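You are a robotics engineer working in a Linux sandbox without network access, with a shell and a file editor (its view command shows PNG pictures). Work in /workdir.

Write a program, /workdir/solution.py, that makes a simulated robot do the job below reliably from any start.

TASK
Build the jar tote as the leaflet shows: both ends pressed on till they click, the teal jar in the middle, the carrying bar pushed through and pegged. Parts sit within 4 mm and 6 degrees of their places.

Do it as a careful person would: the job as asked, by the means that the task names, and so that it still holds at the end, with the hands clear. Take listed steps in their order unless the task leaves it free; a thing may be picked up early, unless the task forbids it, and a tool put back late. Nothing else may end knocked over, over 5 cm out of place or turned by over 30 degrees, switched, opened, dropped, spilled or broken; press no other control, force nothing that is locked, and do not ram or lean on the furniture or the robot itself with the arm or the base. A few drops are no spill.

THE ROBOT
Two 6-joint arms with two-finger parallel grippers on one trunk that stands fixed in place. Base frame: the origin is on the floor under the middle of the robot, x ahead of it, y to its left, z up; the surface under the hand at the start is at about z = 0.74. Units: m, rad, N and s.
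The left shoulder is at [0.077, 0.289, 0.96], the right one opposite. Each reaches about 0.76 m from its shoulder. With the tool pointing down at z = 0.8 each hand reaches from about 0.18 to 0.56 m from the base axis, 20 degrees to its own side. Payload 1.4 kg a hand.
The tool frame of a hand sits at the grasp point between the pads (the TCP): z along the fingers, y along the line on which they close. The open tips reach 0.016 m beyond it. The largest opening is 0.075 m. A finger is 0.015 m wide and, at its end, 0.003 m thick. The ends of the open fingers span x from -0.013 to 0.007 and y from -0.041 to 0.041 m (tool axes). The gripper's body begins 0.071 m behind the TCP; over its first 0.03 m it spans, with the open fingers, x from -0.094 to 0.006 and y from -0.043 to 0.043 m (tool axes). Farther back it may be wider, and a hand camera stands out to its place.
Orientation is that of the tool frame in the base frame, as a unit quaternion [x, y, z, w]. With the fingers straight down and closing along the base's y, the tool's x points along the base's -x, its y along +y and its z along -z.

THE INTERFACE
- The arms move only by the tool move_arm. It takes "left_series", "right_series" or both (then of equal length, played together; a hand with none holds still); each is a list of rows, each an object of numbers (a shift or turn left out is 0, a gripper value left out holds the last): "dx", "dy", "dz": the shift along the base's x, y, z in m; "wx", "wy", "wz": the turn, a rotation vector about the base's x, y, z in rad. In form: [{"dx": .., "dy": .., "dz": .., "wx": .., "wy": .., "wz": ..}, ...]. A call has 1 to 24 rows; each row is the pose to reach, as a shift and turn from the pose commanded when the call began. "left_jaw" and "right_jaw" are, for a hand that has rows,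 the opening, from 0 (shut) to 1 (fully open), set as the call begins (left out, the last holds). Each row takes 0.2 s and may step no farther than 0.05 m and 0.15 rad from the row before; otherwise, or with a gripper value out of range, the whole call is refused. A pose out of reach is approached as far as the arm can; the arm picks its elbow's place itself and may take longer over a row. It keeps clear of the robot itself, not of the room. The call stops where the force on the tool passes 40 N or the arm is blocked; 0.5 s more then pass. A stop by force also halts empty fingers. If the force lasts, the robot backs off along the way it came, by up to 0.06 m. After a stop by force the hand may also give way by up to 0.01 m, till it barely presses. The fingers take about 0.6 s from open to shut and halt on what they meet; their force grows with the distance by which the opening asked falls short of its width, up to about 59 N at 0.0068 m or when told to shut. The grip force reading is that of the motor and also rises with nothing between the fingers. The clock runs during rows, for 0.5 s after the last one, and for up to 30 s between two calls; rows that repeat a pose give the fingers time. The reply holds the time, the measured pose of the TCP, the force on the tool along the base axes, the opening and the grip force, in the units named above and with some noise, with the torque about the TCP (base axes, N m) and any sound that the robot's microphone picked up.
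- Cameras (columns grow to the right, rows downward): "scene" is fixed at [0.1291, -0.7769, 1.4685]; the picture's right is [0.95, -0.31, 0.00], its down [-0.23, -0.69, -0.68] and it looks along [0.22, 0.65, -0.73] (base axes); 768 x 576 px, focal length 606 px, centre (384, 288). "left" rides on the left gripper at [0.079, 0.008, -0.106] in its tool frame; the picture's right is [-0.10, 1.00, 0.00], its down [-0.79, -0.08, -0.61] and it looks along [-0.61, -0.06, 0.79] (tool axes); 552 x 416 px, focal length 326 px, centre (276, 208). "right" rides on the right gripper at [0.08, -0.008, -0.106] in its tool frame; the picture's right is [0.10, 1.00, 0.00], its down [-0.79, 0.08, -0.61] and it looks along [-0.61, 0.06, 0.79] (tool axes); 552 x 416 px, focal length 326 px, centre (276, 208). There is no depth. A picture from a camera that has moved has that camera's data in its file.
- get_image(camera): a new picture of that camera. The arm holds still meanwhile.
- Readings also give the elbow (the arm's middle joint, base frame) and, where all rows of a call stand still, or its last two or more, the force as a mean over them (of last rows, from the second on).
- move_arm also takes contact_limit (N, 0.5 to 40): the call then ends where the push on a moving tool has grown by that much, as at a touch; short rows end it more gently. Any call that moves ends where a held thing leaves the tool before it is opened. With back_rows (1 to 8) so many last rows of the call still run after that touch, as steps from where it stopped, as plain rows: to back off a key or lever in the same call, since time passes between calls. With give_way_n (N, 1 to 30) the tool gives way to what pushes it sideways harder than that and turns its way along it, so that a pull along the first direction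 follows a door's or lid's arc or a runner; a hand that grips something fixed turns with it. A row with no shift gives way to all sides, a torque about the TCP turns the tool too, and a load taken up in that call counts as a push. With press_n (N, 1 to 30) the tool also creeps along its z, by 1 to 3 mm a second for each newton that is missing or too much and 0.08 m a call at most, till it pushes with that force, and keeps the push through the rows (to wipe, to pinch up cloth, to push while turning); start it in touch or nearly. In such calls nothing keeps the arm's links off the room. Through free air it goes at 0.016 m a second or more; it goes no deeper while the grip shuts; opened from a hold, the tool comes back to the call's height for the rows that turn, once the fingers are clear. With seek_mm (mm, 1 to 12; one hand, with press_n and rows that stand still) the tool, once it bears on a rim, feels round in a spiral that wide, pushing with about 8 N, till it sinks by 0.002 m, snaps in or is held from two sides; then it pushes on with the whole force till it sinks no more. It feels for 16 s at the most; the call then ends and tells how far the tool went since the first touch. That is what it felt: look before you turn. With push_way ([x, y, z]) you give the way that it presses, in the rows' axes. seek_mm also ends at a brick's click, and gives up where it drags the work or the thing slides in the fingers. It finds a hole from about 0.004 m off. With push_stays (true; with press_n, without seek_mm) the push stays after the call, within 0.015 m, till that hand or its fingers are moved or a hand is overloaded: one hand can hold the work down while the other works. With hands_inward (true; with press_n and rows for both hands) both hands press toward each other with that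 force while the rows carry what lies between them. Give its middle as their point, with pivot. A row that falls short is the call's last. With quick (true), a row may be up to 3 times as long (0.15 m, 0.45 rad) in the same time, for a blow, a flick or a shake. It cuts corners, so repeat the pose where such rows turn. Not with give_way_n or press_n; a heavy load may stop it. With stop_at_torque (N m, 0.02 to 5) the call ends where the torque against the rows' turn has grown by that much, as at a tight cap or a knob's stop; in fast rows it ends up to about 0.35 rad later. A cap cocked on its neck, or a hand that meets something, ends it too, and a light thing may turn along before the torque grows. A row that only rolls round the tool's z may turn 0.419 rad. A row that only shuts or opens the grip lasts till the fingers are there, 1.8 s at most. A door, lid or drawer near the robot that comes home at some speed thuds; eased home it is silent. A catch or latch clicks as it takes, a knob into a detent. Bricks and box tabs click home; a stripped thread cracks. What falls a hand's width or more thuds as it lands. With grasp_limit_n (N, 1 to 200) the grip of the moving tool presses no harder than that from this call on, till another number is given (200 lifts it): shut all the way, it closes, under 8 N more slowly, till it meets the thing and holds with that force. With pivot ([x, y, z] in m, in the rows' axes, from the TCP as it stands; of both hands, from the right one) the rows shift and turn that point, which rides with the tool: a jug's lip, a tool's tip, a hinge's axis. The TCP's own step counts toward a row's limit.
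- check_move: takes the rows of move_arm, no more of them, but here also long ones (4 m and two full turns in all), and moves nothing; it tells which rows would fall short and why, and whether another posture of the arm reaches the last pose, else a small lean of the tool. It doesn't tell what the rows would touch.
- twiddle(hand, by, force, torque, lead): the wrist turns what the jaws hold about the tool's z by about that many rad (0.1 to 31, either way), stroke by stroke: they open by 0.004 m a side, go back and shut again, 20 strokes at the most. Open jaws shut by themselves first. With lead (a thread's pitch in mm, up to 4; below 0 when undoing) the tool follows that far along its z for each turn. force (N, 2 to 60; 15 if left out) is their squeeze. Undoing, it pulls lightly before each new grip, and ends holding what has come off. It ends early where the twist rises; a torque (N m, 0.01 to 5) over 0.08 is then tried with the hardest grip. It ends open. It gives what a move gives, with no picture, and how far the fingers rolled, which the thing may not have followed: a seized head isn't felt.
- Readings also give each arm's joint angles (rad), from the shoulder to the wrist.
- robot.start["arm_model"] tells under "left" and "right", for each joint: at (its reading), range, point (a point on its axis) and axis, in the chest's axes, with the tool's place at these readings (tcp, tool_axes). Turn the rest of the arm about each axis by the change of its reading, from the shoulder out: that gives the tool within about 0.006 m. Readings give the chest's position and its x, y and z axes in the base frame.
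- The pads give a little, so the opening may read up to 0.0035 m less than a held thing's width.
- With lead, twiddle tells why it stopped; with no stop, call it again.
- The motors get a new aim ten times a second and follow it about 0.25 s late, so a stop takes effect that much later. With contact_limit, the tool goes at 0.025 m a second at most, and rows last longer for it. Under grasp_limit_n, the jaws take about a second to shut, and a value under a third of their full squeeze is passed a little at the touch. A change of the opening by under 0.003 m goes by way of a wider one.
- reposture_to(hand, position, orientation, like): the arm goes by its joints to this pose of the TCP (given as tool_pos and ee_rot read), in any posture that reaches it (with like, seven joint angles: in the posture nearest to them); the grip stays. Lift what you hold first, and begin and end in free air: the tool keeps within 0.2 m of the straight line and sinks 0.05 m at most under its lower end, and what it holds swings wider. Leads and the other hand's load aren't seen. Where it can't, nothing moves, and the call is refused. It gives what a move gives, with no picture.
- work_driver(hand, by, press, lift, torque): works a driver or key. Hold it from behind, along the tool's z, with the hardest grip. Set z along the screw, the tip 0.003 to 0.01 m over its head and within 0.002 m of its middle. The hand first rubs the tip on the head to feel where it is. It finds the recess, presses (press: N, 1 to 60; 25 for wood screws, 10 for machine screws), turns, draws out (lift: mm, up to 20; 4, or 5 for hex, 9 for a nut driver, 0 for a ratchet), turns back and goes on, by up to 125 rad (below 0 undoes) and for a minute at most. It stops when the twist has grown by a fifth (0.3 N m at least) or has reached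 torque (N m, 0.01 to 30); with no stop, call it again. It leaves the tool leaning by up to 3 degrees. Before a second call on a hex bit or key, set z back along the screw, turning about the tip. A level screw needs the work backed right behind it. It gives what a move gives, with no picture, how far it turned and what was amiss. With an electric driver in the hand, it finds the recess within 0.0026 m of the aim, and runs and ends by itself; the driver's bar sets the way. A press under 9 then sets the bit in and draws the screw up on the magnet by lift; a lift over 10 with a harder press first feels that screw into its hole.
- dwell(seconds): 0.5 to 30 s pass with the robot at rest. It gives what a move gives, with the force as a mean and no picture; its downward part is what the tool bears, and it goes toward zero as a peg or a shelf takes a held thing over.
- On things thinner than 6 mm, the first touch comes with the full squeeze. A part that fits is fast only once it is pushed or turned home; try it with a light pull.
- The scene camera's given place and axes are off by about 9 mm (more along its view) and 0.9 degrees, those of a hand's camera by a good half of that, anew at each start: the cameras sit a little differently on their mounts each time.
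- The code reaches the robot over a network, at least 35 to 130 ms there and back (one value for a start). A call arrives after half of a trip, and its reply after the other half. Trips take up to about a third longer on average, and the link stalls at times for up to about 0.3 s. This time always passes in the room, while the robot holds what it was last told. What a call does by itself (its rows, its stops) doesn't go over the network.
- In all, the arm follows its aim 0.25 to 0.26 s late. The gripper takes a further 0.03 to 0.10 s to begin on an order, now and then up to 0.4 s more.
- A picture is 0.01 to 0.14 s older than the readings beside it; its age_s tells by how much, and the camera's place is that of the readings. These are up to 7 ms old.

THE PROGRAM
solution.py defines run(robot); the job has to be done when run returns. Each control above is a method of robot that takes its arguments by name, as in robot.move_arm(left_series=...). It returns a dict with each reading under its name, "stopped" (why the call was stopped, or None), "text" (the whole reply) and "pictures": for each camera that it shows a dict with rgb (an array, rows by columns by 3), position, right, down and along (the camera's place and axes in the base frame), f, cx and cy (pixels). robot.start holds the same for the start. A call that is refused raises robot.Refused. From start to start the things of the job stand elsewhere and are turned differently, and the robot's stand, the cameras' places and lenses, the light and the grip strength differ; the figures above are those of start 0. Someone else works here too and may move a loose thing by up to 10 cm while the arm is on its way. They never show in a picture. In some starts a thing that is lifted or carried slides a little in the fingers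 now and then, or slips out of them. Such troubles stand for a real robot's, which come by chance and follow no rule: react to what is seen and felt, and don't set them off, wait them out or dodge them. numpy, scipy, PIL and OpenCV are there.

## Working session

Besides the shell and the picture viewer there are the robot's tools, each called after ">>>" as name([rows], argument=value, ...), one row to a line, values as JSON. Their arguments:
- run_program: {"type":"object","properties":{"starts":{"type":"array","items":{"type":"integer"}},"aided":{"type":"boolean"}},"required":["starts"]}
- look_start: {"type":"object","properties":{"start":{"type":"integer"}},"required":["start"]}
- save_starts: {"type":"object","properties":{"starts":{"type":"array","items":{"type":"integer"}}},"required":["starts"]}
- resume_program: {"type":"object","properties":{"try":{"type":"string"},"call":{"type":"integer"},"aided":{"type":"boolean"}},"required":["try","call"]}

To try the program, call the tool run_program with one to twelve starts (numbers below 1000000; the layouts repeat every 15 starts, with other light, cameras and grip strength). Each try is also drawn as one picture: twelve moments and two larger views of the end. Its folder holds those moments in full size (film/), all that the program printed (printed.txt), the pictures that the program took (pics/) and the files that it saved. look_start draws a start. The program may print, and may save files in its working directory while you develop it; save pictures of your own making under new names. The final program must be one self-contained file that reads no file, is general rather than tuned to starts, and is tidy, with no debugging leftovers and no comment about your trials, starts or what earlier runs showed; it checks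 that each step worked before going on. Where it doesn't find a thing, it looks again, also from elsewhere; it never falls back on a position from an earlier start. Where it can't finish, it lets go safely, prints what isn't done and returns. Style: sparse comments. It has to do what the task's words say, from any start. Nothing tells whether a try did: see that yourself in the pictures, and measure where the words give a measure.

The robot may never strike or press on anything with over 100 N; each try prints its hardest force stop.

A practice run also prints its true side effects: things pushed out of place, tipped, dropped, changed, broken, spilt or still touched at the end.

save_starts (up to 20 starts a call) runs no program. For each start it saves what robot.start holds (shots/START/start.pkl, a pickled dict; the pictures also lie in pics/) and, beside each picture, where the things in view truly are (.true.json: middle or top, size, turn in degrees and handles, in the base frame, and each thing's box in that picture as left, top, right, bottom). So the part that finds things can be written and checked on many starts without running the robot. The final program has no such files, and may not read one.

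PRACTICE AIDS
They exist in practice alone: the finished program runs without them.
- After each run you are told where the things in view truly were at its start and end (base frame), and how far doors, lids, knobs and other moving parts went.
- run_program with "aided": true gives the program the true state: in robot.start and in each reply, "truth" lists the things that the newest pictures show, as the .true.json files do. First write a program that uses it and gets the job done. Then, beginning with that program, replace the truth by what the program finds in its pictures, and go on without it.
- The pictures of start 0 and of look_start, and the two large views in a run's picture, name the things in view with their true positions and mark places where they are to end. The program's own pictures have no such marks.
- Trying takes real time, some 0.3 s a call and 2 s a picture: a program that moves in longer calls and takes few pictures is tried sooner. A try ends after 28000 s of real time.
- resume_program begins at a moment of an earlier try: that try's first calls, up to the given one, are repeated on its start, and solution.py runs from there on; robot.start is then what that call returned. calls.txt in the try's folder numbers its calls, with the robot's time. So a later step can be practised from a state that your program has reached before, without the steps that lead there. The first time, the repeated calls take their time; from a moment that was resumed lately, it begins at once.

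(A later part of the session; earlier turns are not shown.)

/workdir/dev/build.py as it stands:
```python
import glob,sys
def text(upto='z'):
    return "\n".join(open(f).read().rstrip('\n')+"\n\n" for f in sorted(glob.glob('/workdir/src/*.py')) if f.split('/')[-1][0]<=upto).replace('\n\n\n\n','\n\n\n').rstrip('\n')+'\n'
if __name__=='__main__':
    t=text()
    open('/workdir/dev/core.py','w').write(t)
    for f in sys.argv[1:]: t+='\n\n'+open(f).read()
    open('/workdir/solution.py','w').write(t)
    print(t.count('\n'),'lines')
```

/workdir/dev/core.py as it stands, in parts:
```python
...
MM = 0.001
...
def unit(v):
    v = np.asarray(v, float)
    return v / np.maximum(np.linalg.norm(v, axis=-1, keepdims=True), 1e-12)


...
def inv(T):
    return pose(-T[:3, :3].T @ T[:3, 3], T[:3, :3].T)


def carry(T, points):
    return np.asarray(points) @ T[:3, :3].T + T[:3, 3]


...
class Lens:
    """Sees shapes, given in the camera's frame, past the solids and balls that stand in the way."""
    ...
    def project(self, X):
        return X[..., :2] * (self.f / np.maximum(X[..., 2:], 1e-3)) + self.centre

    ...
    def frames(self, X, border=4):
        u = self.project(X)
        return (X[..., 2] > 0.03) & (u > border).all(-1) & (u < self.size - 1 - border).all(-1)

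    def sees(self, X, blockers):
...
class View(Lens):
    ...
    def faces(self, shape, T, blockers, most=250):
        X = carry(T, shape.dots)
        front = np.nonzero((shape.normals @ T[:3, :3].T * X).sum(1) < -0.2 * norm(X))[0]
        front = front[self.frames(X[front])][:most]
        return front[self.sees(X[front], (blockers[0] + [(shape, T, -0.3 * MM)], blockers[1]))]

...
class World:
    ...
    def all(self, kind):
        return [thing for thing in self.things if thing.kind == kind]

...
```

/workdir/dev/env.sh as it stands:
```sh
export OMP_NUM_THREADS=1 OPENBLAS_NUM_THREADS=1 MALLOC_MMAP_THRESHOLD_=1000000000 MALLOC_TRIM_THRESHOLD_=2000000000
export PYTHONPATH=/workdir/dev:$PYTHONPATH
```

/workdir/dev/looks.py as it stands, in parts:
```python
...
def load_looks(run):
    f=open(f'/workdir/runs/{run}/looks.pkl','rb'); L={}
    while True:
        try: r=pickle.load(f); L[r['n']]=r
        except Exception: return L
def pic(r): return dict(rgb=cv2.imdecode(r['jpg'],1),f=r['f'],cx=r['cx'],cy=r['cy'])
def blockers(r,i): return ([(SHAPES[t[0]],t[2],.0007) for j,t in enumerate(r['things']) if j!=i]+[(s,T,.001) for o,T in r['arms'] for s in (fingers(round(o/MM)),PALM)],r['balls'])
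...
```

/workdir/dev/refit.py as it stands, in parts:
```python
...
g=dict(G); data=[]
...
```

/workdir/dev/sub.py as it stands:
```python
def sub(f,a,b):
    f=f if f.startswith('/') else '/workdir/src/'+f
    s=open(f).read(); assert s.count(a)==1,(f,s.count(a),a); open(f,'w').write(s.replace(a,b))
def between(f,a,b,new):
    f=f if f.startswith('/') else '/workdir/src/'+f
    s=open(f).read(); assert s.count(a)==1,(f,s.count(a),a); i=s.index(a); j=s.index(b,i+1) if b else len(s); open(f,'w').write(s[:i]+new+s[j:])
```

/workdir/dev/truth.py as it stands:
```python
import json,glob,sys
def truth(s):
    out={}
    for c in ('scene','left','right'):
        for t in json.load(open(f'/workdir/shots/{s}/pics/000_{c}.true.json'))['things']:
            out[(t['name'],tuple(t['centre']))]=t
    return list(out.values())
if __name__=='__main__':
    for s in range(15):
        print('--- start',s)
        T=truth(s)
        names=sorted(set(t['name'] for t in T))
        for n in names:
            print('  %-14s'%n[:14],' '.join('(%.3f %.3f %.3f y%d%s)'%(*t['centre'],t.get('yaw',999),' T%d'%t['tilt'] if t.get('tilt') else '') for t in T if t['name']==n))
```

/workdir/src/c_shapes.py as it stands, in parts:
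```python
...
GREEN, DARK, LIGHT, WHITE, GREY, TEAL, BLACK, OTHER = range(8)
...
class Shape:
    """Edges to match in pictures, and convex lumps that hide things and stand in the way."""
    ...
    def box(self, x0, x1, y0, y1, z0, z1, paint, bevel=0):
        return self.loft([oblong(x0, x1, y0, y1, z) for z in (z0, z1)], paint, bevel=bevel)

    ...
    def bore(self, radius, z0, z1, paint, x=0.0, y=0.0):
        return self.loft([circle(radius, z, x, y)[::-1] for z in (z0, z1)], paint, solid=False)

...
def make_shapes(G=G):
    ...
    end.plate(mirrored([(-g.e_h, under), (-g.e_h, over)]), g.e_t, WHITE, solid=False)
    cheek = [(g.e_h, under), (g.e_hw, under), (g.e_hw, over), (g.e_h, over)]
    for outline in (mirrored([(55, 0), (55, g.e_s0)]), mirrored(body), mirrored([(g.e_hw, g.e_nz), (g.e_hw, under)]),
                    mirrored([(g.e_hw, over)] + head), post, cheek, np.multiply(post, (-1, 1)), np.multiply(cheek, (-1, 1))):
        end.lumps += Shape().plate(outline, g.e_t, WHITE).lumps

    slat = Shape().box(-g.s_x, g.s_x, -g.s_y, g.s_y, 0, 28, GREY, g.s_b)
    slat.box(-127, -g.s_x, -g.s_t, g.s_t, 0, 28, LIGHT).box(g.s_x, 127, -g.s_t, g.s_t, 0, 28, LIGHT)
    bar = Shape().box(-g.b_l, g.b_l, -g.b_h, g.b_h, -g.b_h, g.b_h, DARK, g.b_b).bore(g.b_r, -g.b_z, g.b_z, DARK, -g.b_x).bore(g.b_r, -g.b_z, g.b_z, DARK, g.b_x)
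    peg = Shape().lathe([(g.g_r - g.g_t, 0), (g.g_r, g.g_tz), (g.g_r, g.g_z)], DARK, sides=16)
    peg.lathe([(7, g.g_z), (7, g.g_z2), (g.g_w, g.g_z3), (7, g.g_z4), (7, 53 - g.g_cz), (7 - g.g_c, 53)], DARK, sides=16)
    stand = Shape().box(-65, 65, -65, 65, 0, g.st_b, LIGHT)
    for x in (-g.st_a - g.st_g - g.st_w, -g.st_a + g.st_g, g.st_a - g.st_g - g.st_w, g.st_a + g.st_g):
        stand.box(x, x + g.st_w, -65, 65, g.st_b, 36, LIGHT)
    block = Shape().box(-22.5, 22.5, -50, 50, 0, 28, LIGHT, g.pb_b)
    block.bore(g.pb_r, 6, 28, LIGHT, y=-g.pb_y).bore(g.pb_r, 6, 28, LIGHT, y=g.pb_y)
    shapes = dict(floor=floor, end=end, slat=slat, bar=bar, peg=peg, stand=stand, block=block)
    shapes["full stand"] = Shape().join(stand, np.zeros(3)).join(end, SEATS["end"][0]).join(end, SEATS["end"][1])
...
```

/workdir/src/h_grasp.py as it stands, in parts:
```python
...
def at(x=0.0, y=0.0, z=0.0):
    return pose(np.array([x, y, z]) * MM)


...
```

```bash
cd /workdir/dev; . ./env.sh; cat looks.py; cat setg.py; ls; grep -n "133" ../src/*.py
```

```text
"looks.py run size n1 n2 ... : overlays of logged looks; n:x,y,half crops"
from dv import *
import sys,glob
def load_looks(run):
    f=open(f'/workdir/runs/{run}/looks.pkl','rb'); L={}
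    while True:
        try: r=pickle.load(f); L[r['n']]=r
        except Exception: return L
def pic(r): return dict(rgb=cv2.imdecode(r['jpg'],1),f=r['f'],cx=r['cx'],cy=r['cy'])
def blockers(r,i): return ([(SHAPES[t[0]],t[2],.0007) for j,t in enumerate(r['things']) if j!=i]+[(s,T,.001) for o,T in r['arms'] for s in (fingers(round(o/MM)),PALM)],r['balls'])
def render(r,s=2,plain=False,before=False):
    p=pic(r); v=Lens(p); col={'+':(0,255,255),'-':(0,0,255),'?':(255,0,255),' ':(255,255,0)}
    items=[] if plain else [(SHAPES[t[0]],t[1] if before else t[2],blockers(r,i),col[t[3]]) for i,t in enumerate(r['things'])]
    return draw(p['rgb'],v,items,s,r['cam']!='scene')
if __name__=='__main__':
    L=load_looks(sys.argv[1]); size=int(sys.argv[2]); ims=[]
    for a in sys.argv[3:] or [str(n) for n in L]:
        plain='p' in a; before='b' in a; a=a.replace('p','').replace('b',''); n=int(a.split(':')[0]); r=L[n]
        if ':' in a:
            x,y,h=map(float,a.split(':')[1].split(',')); s=max(2,int(size/(2*h*552))); im=render(r,s,plain,before); H,W=im.shape[:2]
            im=cv2.getRectSubPix(im,(int(2*h*W),int(1.5*h*W)),(x*W,y*H))
        else: im=render(r,1 if size<500 else 2,plain,before)
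        im=cv2.resize(im,(size,size*3//4),interpolation=cv2.INTER_AREA).copy(); cv2.putText(im,f"{n} {r['cam']}",(4,14),0,.45,(0,255,255),1); ims.append(im)
    k=max(1,min(len(ims),1700//size))
    while len(ims)%k: ims.append(ims[0]*0)
    cv2.imwrite('/workdir/dev/m1.png',np.vstack([np.hstack(ims[i:i+k]) for i in range(0,len(ims),k)]))
import re,sys
s=open('/workdir/src/c_shapes.py').read()
for a in sys.argv[1:]:
    k,v=a.split('='); s,n=re.subn(r'\b%s=[-\d.]+'%k,a,s); assert n==1,k
open('/workdir/src/c_shapes.py','w').write(s)
G.json
__pycache__
a_small.py
ba.py
ba2.py
base0.py
build.py
cache
cal.py
cal0.pkl
cal13.pkl
col.pkl
col.py
col2.py
core.py
drv.py
dv.py
e1.py
e2.py
e3.py
env.sh
explib.py
feas.py
feas2.py
feas3.py
fing.py
fing2.py
fit0.pkl
fit0.py
fit1.pkl
fr.py
fr2.py
fr3.py
harness.py
key.sh
kin0.py
looks.py
m1.png
m2.png
mont.py
o0.txt
o13.txt
plot.py
rec.py
refit.py
resume.txt
setg.py
shape0.py
show.py
startcams.pkl
stiff.py
sub.py
t1.py
t10.py
t11.py
t12.py
t13.py
t14.py
t15.py
t16.py
t2.py
t3.py
t4.py
t5.py
t6.py
t7.py
t8.py
t9.py
t_bar.py
t_c.py
t_c2.py
t_miss.py
t_p.py
t_q.py
t_route.py
t_self.py
t_tone.py
tri.py
truth.py
x_end.py
x_main.py
x_press.py
x_self.py
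x_small.py
x_stroke.py
x_survey.py
zoom.py
../src/c_shapes.py:146:         s_x=105.9, s_t=2.95, s_y=5.9, b_x=133.1, b_r=3.5, b_z=7.65, j_l=21.35, j_lz=49, j_sz=40, j_n=20.6, j_nz=48.5, j_b=5.3, j_bz=4.1,
../src/h_grasp.py:151:    site = Site("peg", "peg", bar, at(133.1 * side * np.sign(bar.place[0, 0]), 0, -14), [(0, 0, 0)], 0.8, 19,
../src/h_grasp.py:153:    site.goal = at(133.1 * side, 0, 143.5)
```

```bash
cd /workdir/dev; . ./env.sh; python looks.py 024_start2 820 368 418 432 437
```

```text
(no output)
```

View /workdir/dev/m1.png

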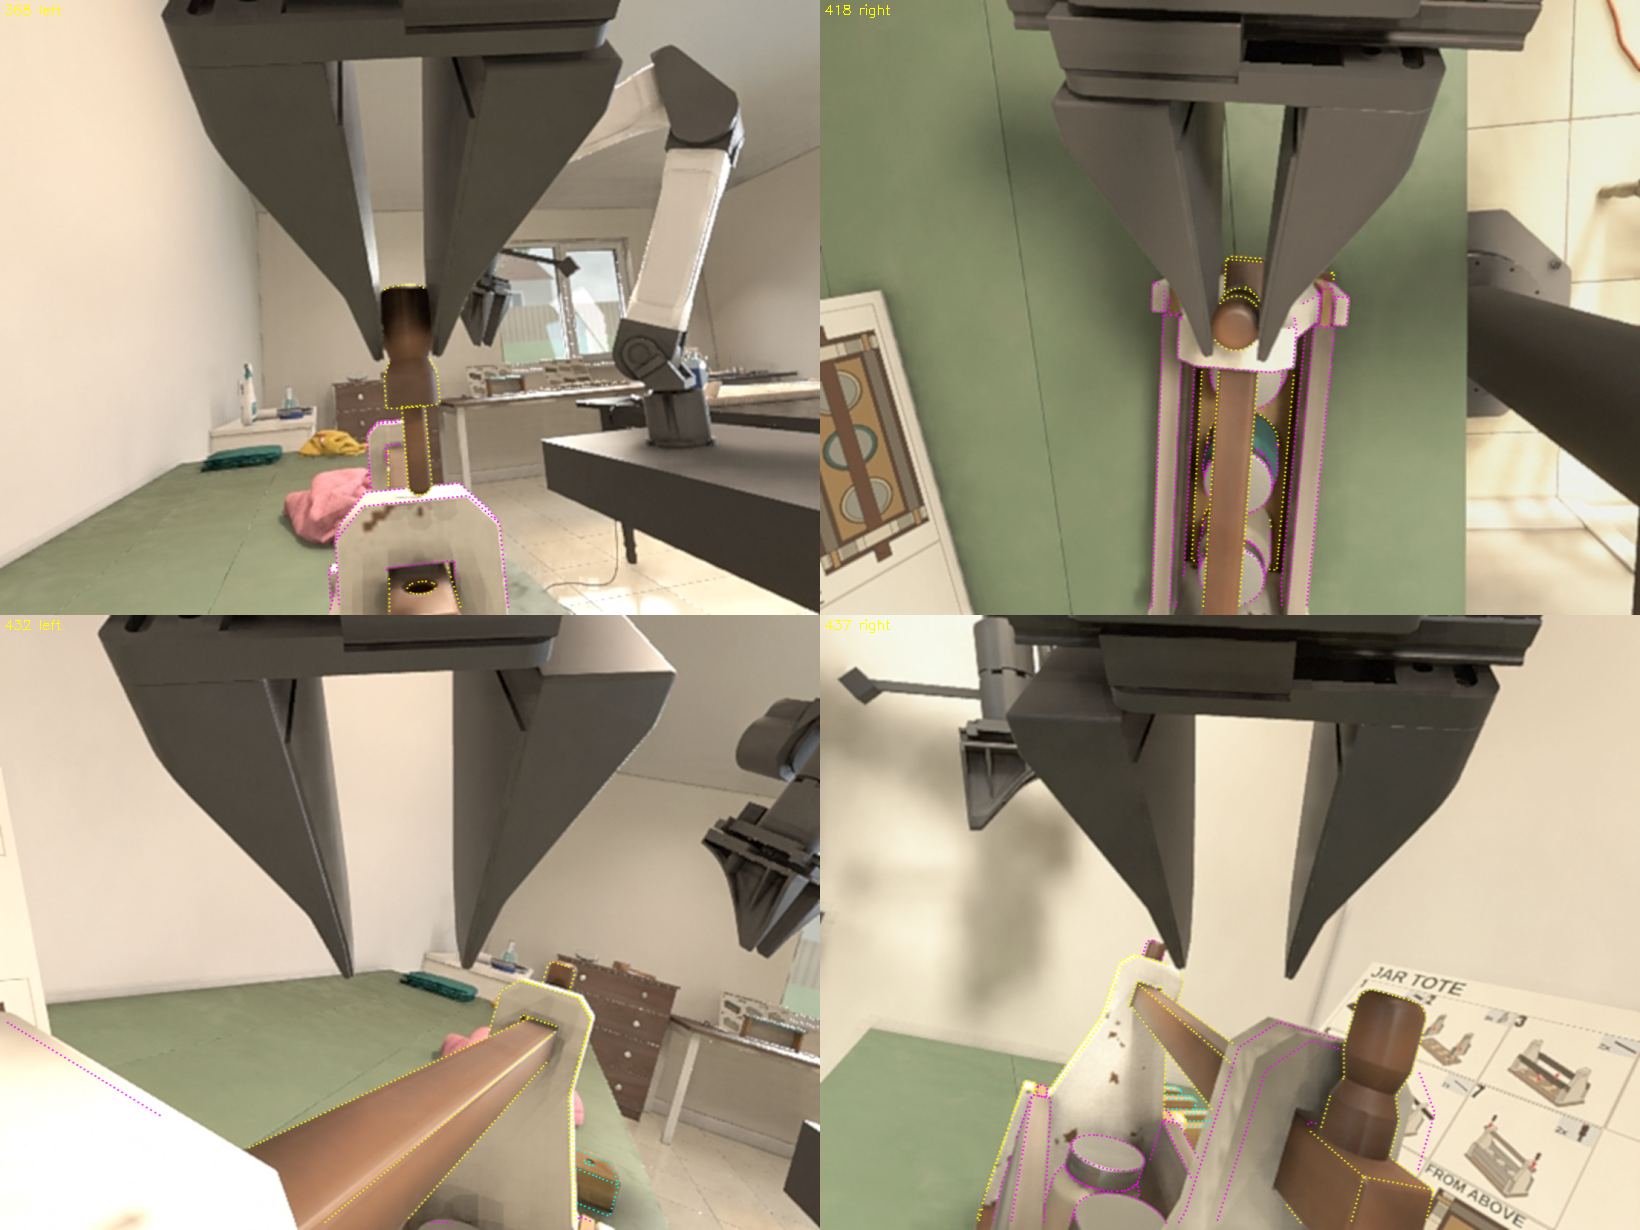

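```bash
cd /workdir/dev; . ./env.sh; cat > t_h.py <<'E'
from looks import *
ims=[]
for run in sys.argv[1:]:
    L=load_looks(run)
    for n,r in L.items():
        for i,t in enumerate(r['things']):
            if t[0]!='bar' or t[3]!='+' or r['cam']=='scene': continue
            p=pic(r); v=Lens(p); T=t[2]
            for s in (-1,1):
                up=np.sign(inv(T)[2,3]); X=carry(T,np.array([[s*.133,0,up*.008]]))
                cosv=abs(unit(X[0])@T[:3,2])
                if v.sees(X,blockers(r,i))[0] and v.frames(X,40)[0] and cosv>.6 and X[0,2]<.17: ims.append((X[0,2]/cosv,run,n,r,T,s,up))
ims.sort(key=lambda e:e[0]); out=[]
for d,run,n,r,T,s,up in ims[:36:2]:
    p=pic(r); v=Lens(p); gx,gy=np.meshgrid(np.arange(112,152,.1),np.arange(-12,12,.1))
    u=v.project(carry(T,np.dstack([s*gx,gy,np.full_like(gx,up*7.9)])*MM)).astype(np.float32)
    im=cv2.remap(p['rgb'][:,:,::-1].copy(),u,None,cv2.INTER_CUBIC); im=(255*(im/255)**.7).astype(np.uint8)
    for x in (123,128.5,135.5,147): im[::6,int((x-112)*10)]=(0,255,255)
    for y in (-3.5,3.5): im[int((y+12)*10),::6]=(0,255,255)
    cv2.putText(im,f'{run[9:]} {n}',(4,14),0,.45,(0,255,255),1); out.append(im)
while len(out)%3: out.append(out[0]*0)
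cv2.imwrite('m1.png',np.vstack([np.hstack(out[i:i+3]) for i in range(0,len(out),3)]))
E
python t_h.py 024_start{1,2,6,7,9,10}
```

```text
(no output)
```

View /workdir/dev/m1.png

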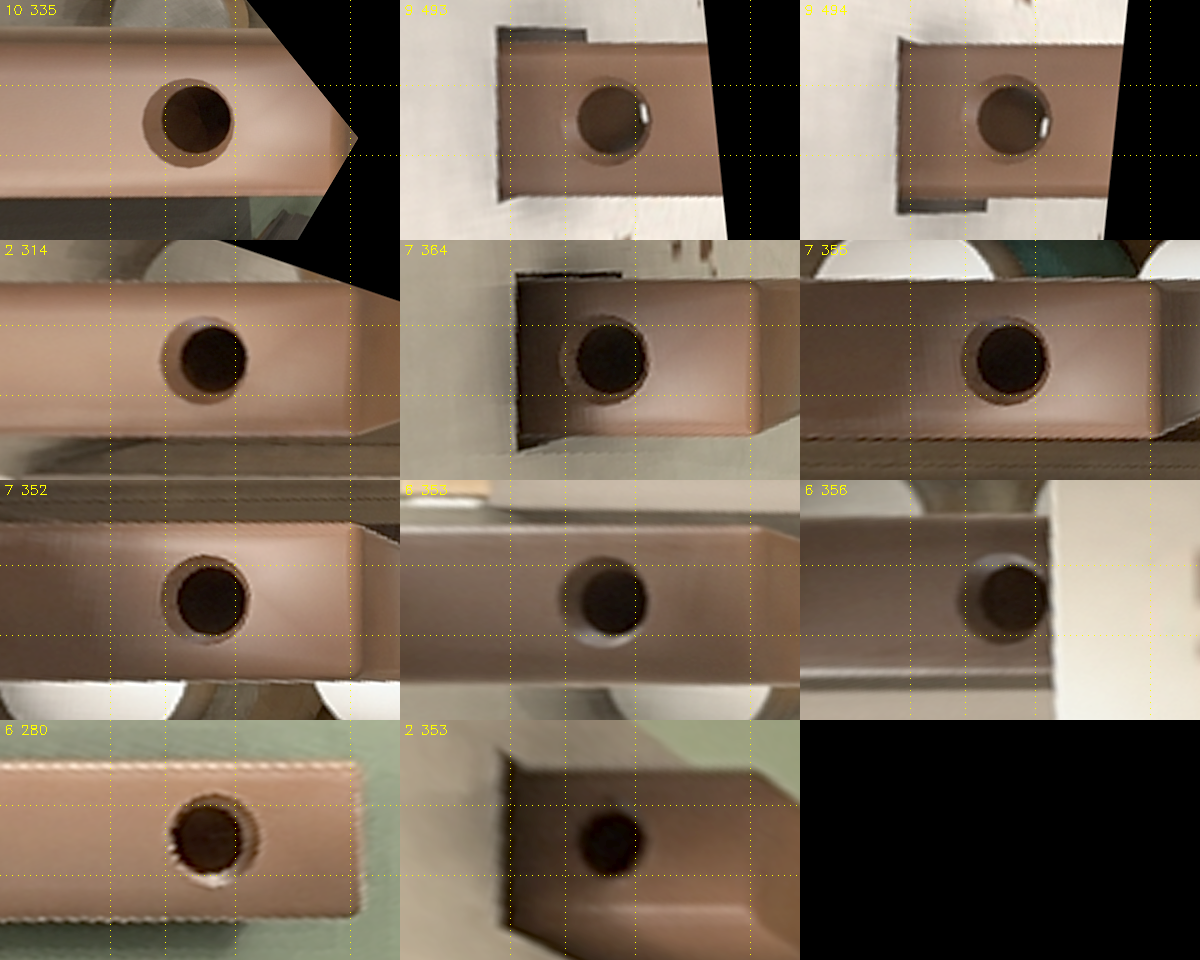

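```bash
cd /workdir/dev; . ./env.sh; cat ba2.py | head -60
```

```text
from ba import *
from truth import truth
st=int(sys.argv[1])
G=json.load(open('G.json')); G.update(e_pc=2,e_pcz=4,e_pz=68)
L=pickle.load(open(f'/workdir/runs/005_start{st}/log.pkl','rb'))
S=shapes(G); th=things_of(truth(st)); rng=np.random.default_rng(0)
prev=None
for l in L:
    p=l['pic']; prep(p); l['mask']=gmask(p,l['cam']); C=campose(p)
    if l['tag']=='jaw': l['mask'][150:]=1
    if l['tag']=='step' and prev['tag']=='step':
        C=C@inv(campose(prev['pic']))@prev['C']
    else:
        for it in range(2):
            pts=points(S,th,C,p,l['mask'],5)
            z,sc=coarse(p,pts,rng,np.array((.004,)*3+(.04,)*3)*(1,.4)[it]); C=C@inv(nudge(z))
    l['C']=C; prev=l
G2=ba([(th,L)],G,[k for k in G if k!='e_s0'],Rs=(5,4,3,2.5,2,1.5,1.5))
for l in L:
    l['pic'].pop('gx');l['pic'].pop('gy');l.pop('mask')
pickle.dump((th,L,G2),open(f'cal{st}.pkl','wb'))
```

```bash
cd /workdir/dev; . ./env.sh; cat refit.py; cat > t_h2.py <<'E'
from looks import *
rows=[]
for run in sys.argv[1:]:
    L=load_looks(run)
    for n,r in L.items():
        for i,t in enumerate(r['things']):
            if t[0]!='bar' or t[3]!='+' or r['cam']=='scene': continue
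            p=pic(r); v=Lens(p); T=t[2]
            for s in (-1,1):
                up=np.sign(inv(T)[2,3]); X=carry(T,np.array([[s*.133,0,up*.008],[s*.126,0,up*.008],[s*.14,0,up*.008]]))
                d=(inv(T)[:3,3]-(s*.133,0,up*.008))*(s,1,up); cosv=unit(d)[2]
                if v.sees(X,blockers(r,i)).all() and v.frames(X,20)[0] and cosv>.35 and X[0,2]<.22:
                    gx,gy=np.meshgrid(np.arange(125,141,.1),np.arange(-7,7,.1))
                    u=v.project(carry(T,np.dstack([s*gx,gy,np.full_like(gx,up*7.9)])*MM)).astype(np.float32)
                    im=cv2.remap(p['rgb'][:,:,0].astype(np.float32),u,None,cv2.INTER_CUBIC)
                    lo=np.percentile(im,5); hi=np.median(im); m=im<(lo+hi)/2
                    if lo<.6*hi: rows.append((d[0]/d[2],d[1]/d[2],gx[m].mean(),gy[m].mean(),np.sqrt(m.sum()/np.pi)/10,X[0,2]))
rows=np.array(rows); print(rows[np.argsort(rows[:,0])])
E
python t_h2.py 024_start{1,2,6,7,9,10} 023_start{0,3,5,8}  2>&1 | tail -70
```

```text
"refit.py prefix-list run:maxcall ... : shape parameters from logged looks, poses free"
from looks import *
import core
KINDS={'f':'floor','i':'floor','w':'floor','p':'floor','e':'end','s':'slat','b':'bar','j':'jar','g':'peg','st':'stand','pb':'block'}
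names=[k for k in G if k.split('_')[0] in sys.argv[1].split(',') and k not in ('w_x','p_x')]
g=dict(G); data=[]
for a in sys.argv[2:]:
    run,mx=a.split(':'); last=None
    for n,r in load_looks(run).items():
        if n>int(mx) or r['cam']=='scene': continue
        for i,t in enumerate(r['things']):
            k=t[0].replace('teal ','')
            if t[3]=='+' and any(KINDS[m.split('_')[0]]==k for m in names) and norm(carry(t[2],SHAPES[k].middle))<.3:
                if any(d[1][0]==t[0] and d[0]['cam']==r['cam'] and norm(gap(d[1][2],t[2])[:3])<.004 for d in data[-30:]): continue
                data.append((r,t,i,[t[2]]))
print(len(data))
def edges_only(g):
    done=Shape.done; Shape.done=lambda s,*a:s
    try: return make_shapes(g)
    finally: Shape.done=done
for it in range(3):
    S=make_shapes(g); E0=edges_only(g); dE={}
    for m in names:
        E1=edges_only(dict(g,**{m:g[m]+.01}))
        for k in E0: dE.setdefault(k,[]).append((np.array(E1[k].edges)-np.array(E0[k].edges))/.01)
    A=np.zeros((len(names)+1,)*2); b=np.zeros(len(names)+1); last=None
    for r,t,i,P in data:
        if r is not last: v=View(pic(r),TABLE0); last=r
        sh=S[t[0]]; bl=blockers(r,i); fr=adjoint(P[0]@pose(sh.middle)); sp=(fr*doubt(1,.7)**2)@fr.T
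        f=v.align(sh,P[0],t[2],sp,bl); P[0]=f.pose
        if f.support<.6 or f.count<60: continue
        x=ba_terms(v,sh,f.pose,bl,dE[t[0]])
        if x is None: continue
        Sl,D,miss,W,o=x; D=np.c_[D,o.rim]; J=np.c_[Sl,D]; H=J.T*W@J; h=J.T@(W*miss); H[:6,:6]+=np.linalg.inv(sp)
        K=np.linalg.solve(H[:6,:6],H[:6,6:]); A+=H[6:,6:]-H[6:,:6]@K; b+=h[6:]-K.T@h[:6]
    C=np.linalg.inv(A+np.eye(len(A))/1.**2); d=C@b
    for m,x in zip(names,d): g[m]+=x
    print(' '.join('%s=%.2f(%.2f)'%(m,g[m],s) for m,s in zip(names,np.sqrt(np.diag(C)))),'bias %.2f'%d[-1])
Traceback (most recent call last):
  File "/workdir/dev/t_h2.py", line 4, in <module>
    L=load_looks(run)
  File "/workdir/dev/looks.py", line 5, in load_looks
    f=open(f'/workdir/runs/{run}/looks.pkl','rb'); L={}
FileNotFoundError: [Errno 2] No such file or directory: '/workdir/runs/023_start0/looks.pkl'
```

```bash
cd /workdir/dev; . ./env.sh; python t_h2.py 024_start{1,2,6,7,9,10} $(cd ../runs; ls -d 023_*)  2>&1 | tail -90 | awk 'NR%2'
```

```text
 [ -1.91   0.1  133.06   0.3    3.82   0.17]
 [ -1.75  -0.06 131.58  -0.14   3.04   0.21]
 [ -1.44   0.08 132.5   -0.4    3.53   0.18]
 [ -1.25  -0.08 132.26  -0.25   3.56   0.2 ]
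 [ -1.23   0.89 132.87  -0.09   3.63   0.12]
 [ -0.66   0.15 133.23   0.     3.69   0.19]
 [ -0.63   0.02 133.32  -0.23   3.82   0.16]
 [ -0.56   0.02 133.15  -0.2    3.65   0.17]
 [ -0.52   0.02 132.98  -0.23   3.77   0.19]
 [ -0.06  -0.02 131.84   0.39   3.9    0.18]
 [ -0.06  -0.02 131.91  -0.01   3.76   0.18]
 [  0.17  -0.6  130.01   1.13   4.66   0.19]
 [  0.26   0.21 132.36   0.58   3.73   0.21]
 [  0.28  -0.2  132.58  -0.06   3.76   0.19]
 [  0.28  -0.2  132.64  -0.28   3.68   0.19]
 [  0.36  -0.56 132.35  -0.37   3.51   0.21]
 [  0.4   -0.32 133.03   0.34   3.83   0.15]
 [  0.45  -0.71 130.5    0.77   4.11   0.16]
 [  0.48  -0.14 133.1    0.56   3.66   0.07]
 [  0.48  -0.14 133.12   0.55   3.67   0.07]
 [  0.49  -0.14 133.14   0.44   3.67   0.07]
 [  0.49   0.09 133.08  -0.21   3.66   0.08]
 [  0.5   -0.1  133.29   0.2    3.61   0.08]
 [  0.5   -0.03 132.86   0.46   3.49   0.2 ]
 [  0.53  -0.32 132.66  -0.2    3.59   0.19]
 [  0.56  -0.32 132.92  -0.34   3.56   0.2 ]
 [  0.59  -0.35 132.86  -0.43   3.6    0.18]
 [  0.61  -0.37 132.83  -0.28   3.58   0.18]
 [  0.61  -0.11 133.02  -0.04   3.54   0.09]
 [  0.61   0.11 133.06   0.03   3.51   0.09]
 [  0.67  -0.39 132.85  -0.36   3.54   0.16]
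 [  0.7   -0.29 132.49   0.1    3.73   0.21]
 [  0.79  -0.32 132.59   0.14   3.8    0.2 ]
 [  0.8   -0.37 131.51  -0.07   3.53   0.04]
 [  0.88  -0.65 132.55  -0.46   3.26   0.22]
 [  0.94  -0.13 133.25  -0.02   3.45   0.08]
 [  0.95  -0.72 132.76  -0.24   3.26   0.21]
 [  0.97   0.6  132.63  -0.04   3.32   0.16]
 [  1.1   -0.81 132.79  -0.21   3.43   0.2 ]
 [  1.21  -0.18 132.84   0.14   3.74   0.09]
 [  1.53  -0.02 132.14  -0.7    3.54   0.2 ]
 [  1.82   0.08 132.54   0.19   3.45   0.14]
 [  2.08   0.1  132.75   0.03   3.54   0.14]
 [  2.14  -0.16 130.79  -0.16   4.28   0.14]
 [  2.4   -0.08 127.45  -0.31   4.08   0.13]
```

```bash
cd /workdir/dev; . ./env.sh; python - <<'E'
from sub import *
sub('c_shapes.py',"""    bar = Shape().box(-g.b_l, g.b_l, -g.b_h, g.b_h, -g.b_h, g.b_h, DARK, g.b_b).bore(g.b_r, -g.b_z, g.b_z, DARK, -g.b_x).bore(g.b_r, -g.b_z, g.b_z, DARK, g.b_x)
""","""    # The bar's holes are countersunk, so their rims show below its faces.
    bar = Shape().box(-g.b_l, g.b_l, -g.b_h, g.b_h, -g.b_h, g.b_h, DARK, g.b_b)
    bar.bore(g.b_r, -g.b_z, g.b_z, DARK, -g.b_x).bore(g.b_r, -g.b_z, g.b_z, DARK, g.b_x)
    bar.lumps = [Shape().box(x0, x1, -g.b_h, g.b_h, -z, z, DARK).lumps[0] for x0, x1, z in
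                 ((-g.b_l, -137, g.b_h), (-137, 137, g.b_z), (-127, 127, g.b_h), (137, g.b_l, g.b_h))]
""")
sub('h_grasp.py',"at(133.1 * side * np","at(132 * side * np")
sub('h_grasp.py',"at(133.1 * side, 0","at(132 * side, 0")
E
python setg.py b_x=132 b_z=6.9; python build.py; time python refit.py b 024_start{1,2,6,7,9,10}:600
```

```text
2255 lines
191
b_b=1.01(0.10) b_h=7.89(0.03) b_l=147.12(0.12) b_x=132.07(0.12) b_r=3.51(0.02) b_z=7.20(0.04) bias -0.06
b_b=1.13(0.11) b_h=7.91(0.03) b_l=147.17(0.12) b_x=132.10(0.12) b_r=3.51(0.02) b_z=7.38(0.05) bias -0.06
b_b=1.14(0.11) b_h=7.93(0.03) b_l=147.21(0.12) b_x=132.12(0.12) b_r=3.52(0.02) b_z=7.51(0.05) bias -0.10
real	0m24.863s
user	0m22.663s
sys	0m1.454s
```

```bash
cd /workdir/dev; . ./env.sh; python setg.py b_z=7.3 b_b=1.0 b_h=7.9; python build.py; python refit.py b,g 024_start{1,2,6,7,9,10}:600 $(cd ../runs; for d in 023_*; do echo $d:600; done)
```

```text
2255 lines
454
b_b=1.30(0.08) b_h=7.99(0.02) b_l=147.21(0.09) b_x=132.04(0.09) b_r=3.48(0.01) b_z=7.43(0.03) g_r=2.95(0.01) g_z=21.83(0.04) g_z2=29.66(0.08) g_z3=34.02(0.07) g_z4=39.62(0.09) g_w=5.31(0.02) g_c=1.60(0.05) g_cz=1.96(0.05) g_t=0.93(0.09) g_tz=1.12(0.07) bias -0.17
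b_b=1.38(0.08) b_h=8.01(0.02) b_l=147.36(0.09) b_x=132.11(0.09) b_r=3.48(0.01) b_z=7.48(0.03) g_r=2.95(0.01) g_z=21.77(0.04) g_z2=29.74(0.08) g_z3=34.02(0.07) g_z4=39.45(0.09) g_w=5.34(0.02) g_c=1.45(0.05) g_cz=1.81(0.05) g_t=0.75(0.08) g_tz=0.94(0.07) bias -0.15
b_b=1.39(0.09) b_h=8.01(0.02) b_l=147.45(0.09) b_x=132.18(0.09) b_r=3.49(0.01) b_z=7.49(0.03) g_r=2.94(0.01) g_z=21.74(0.04) g_z2=29.79(0.08) g_z3=34.05(0.07) g_z4=39.36(0.09) g_w=5.35(0.02) g_c=1.38(0.05) g_cz=1.74(0.05) g_t=0.63(0.08) g_tz=0.85(0.07) bias -0.13
```

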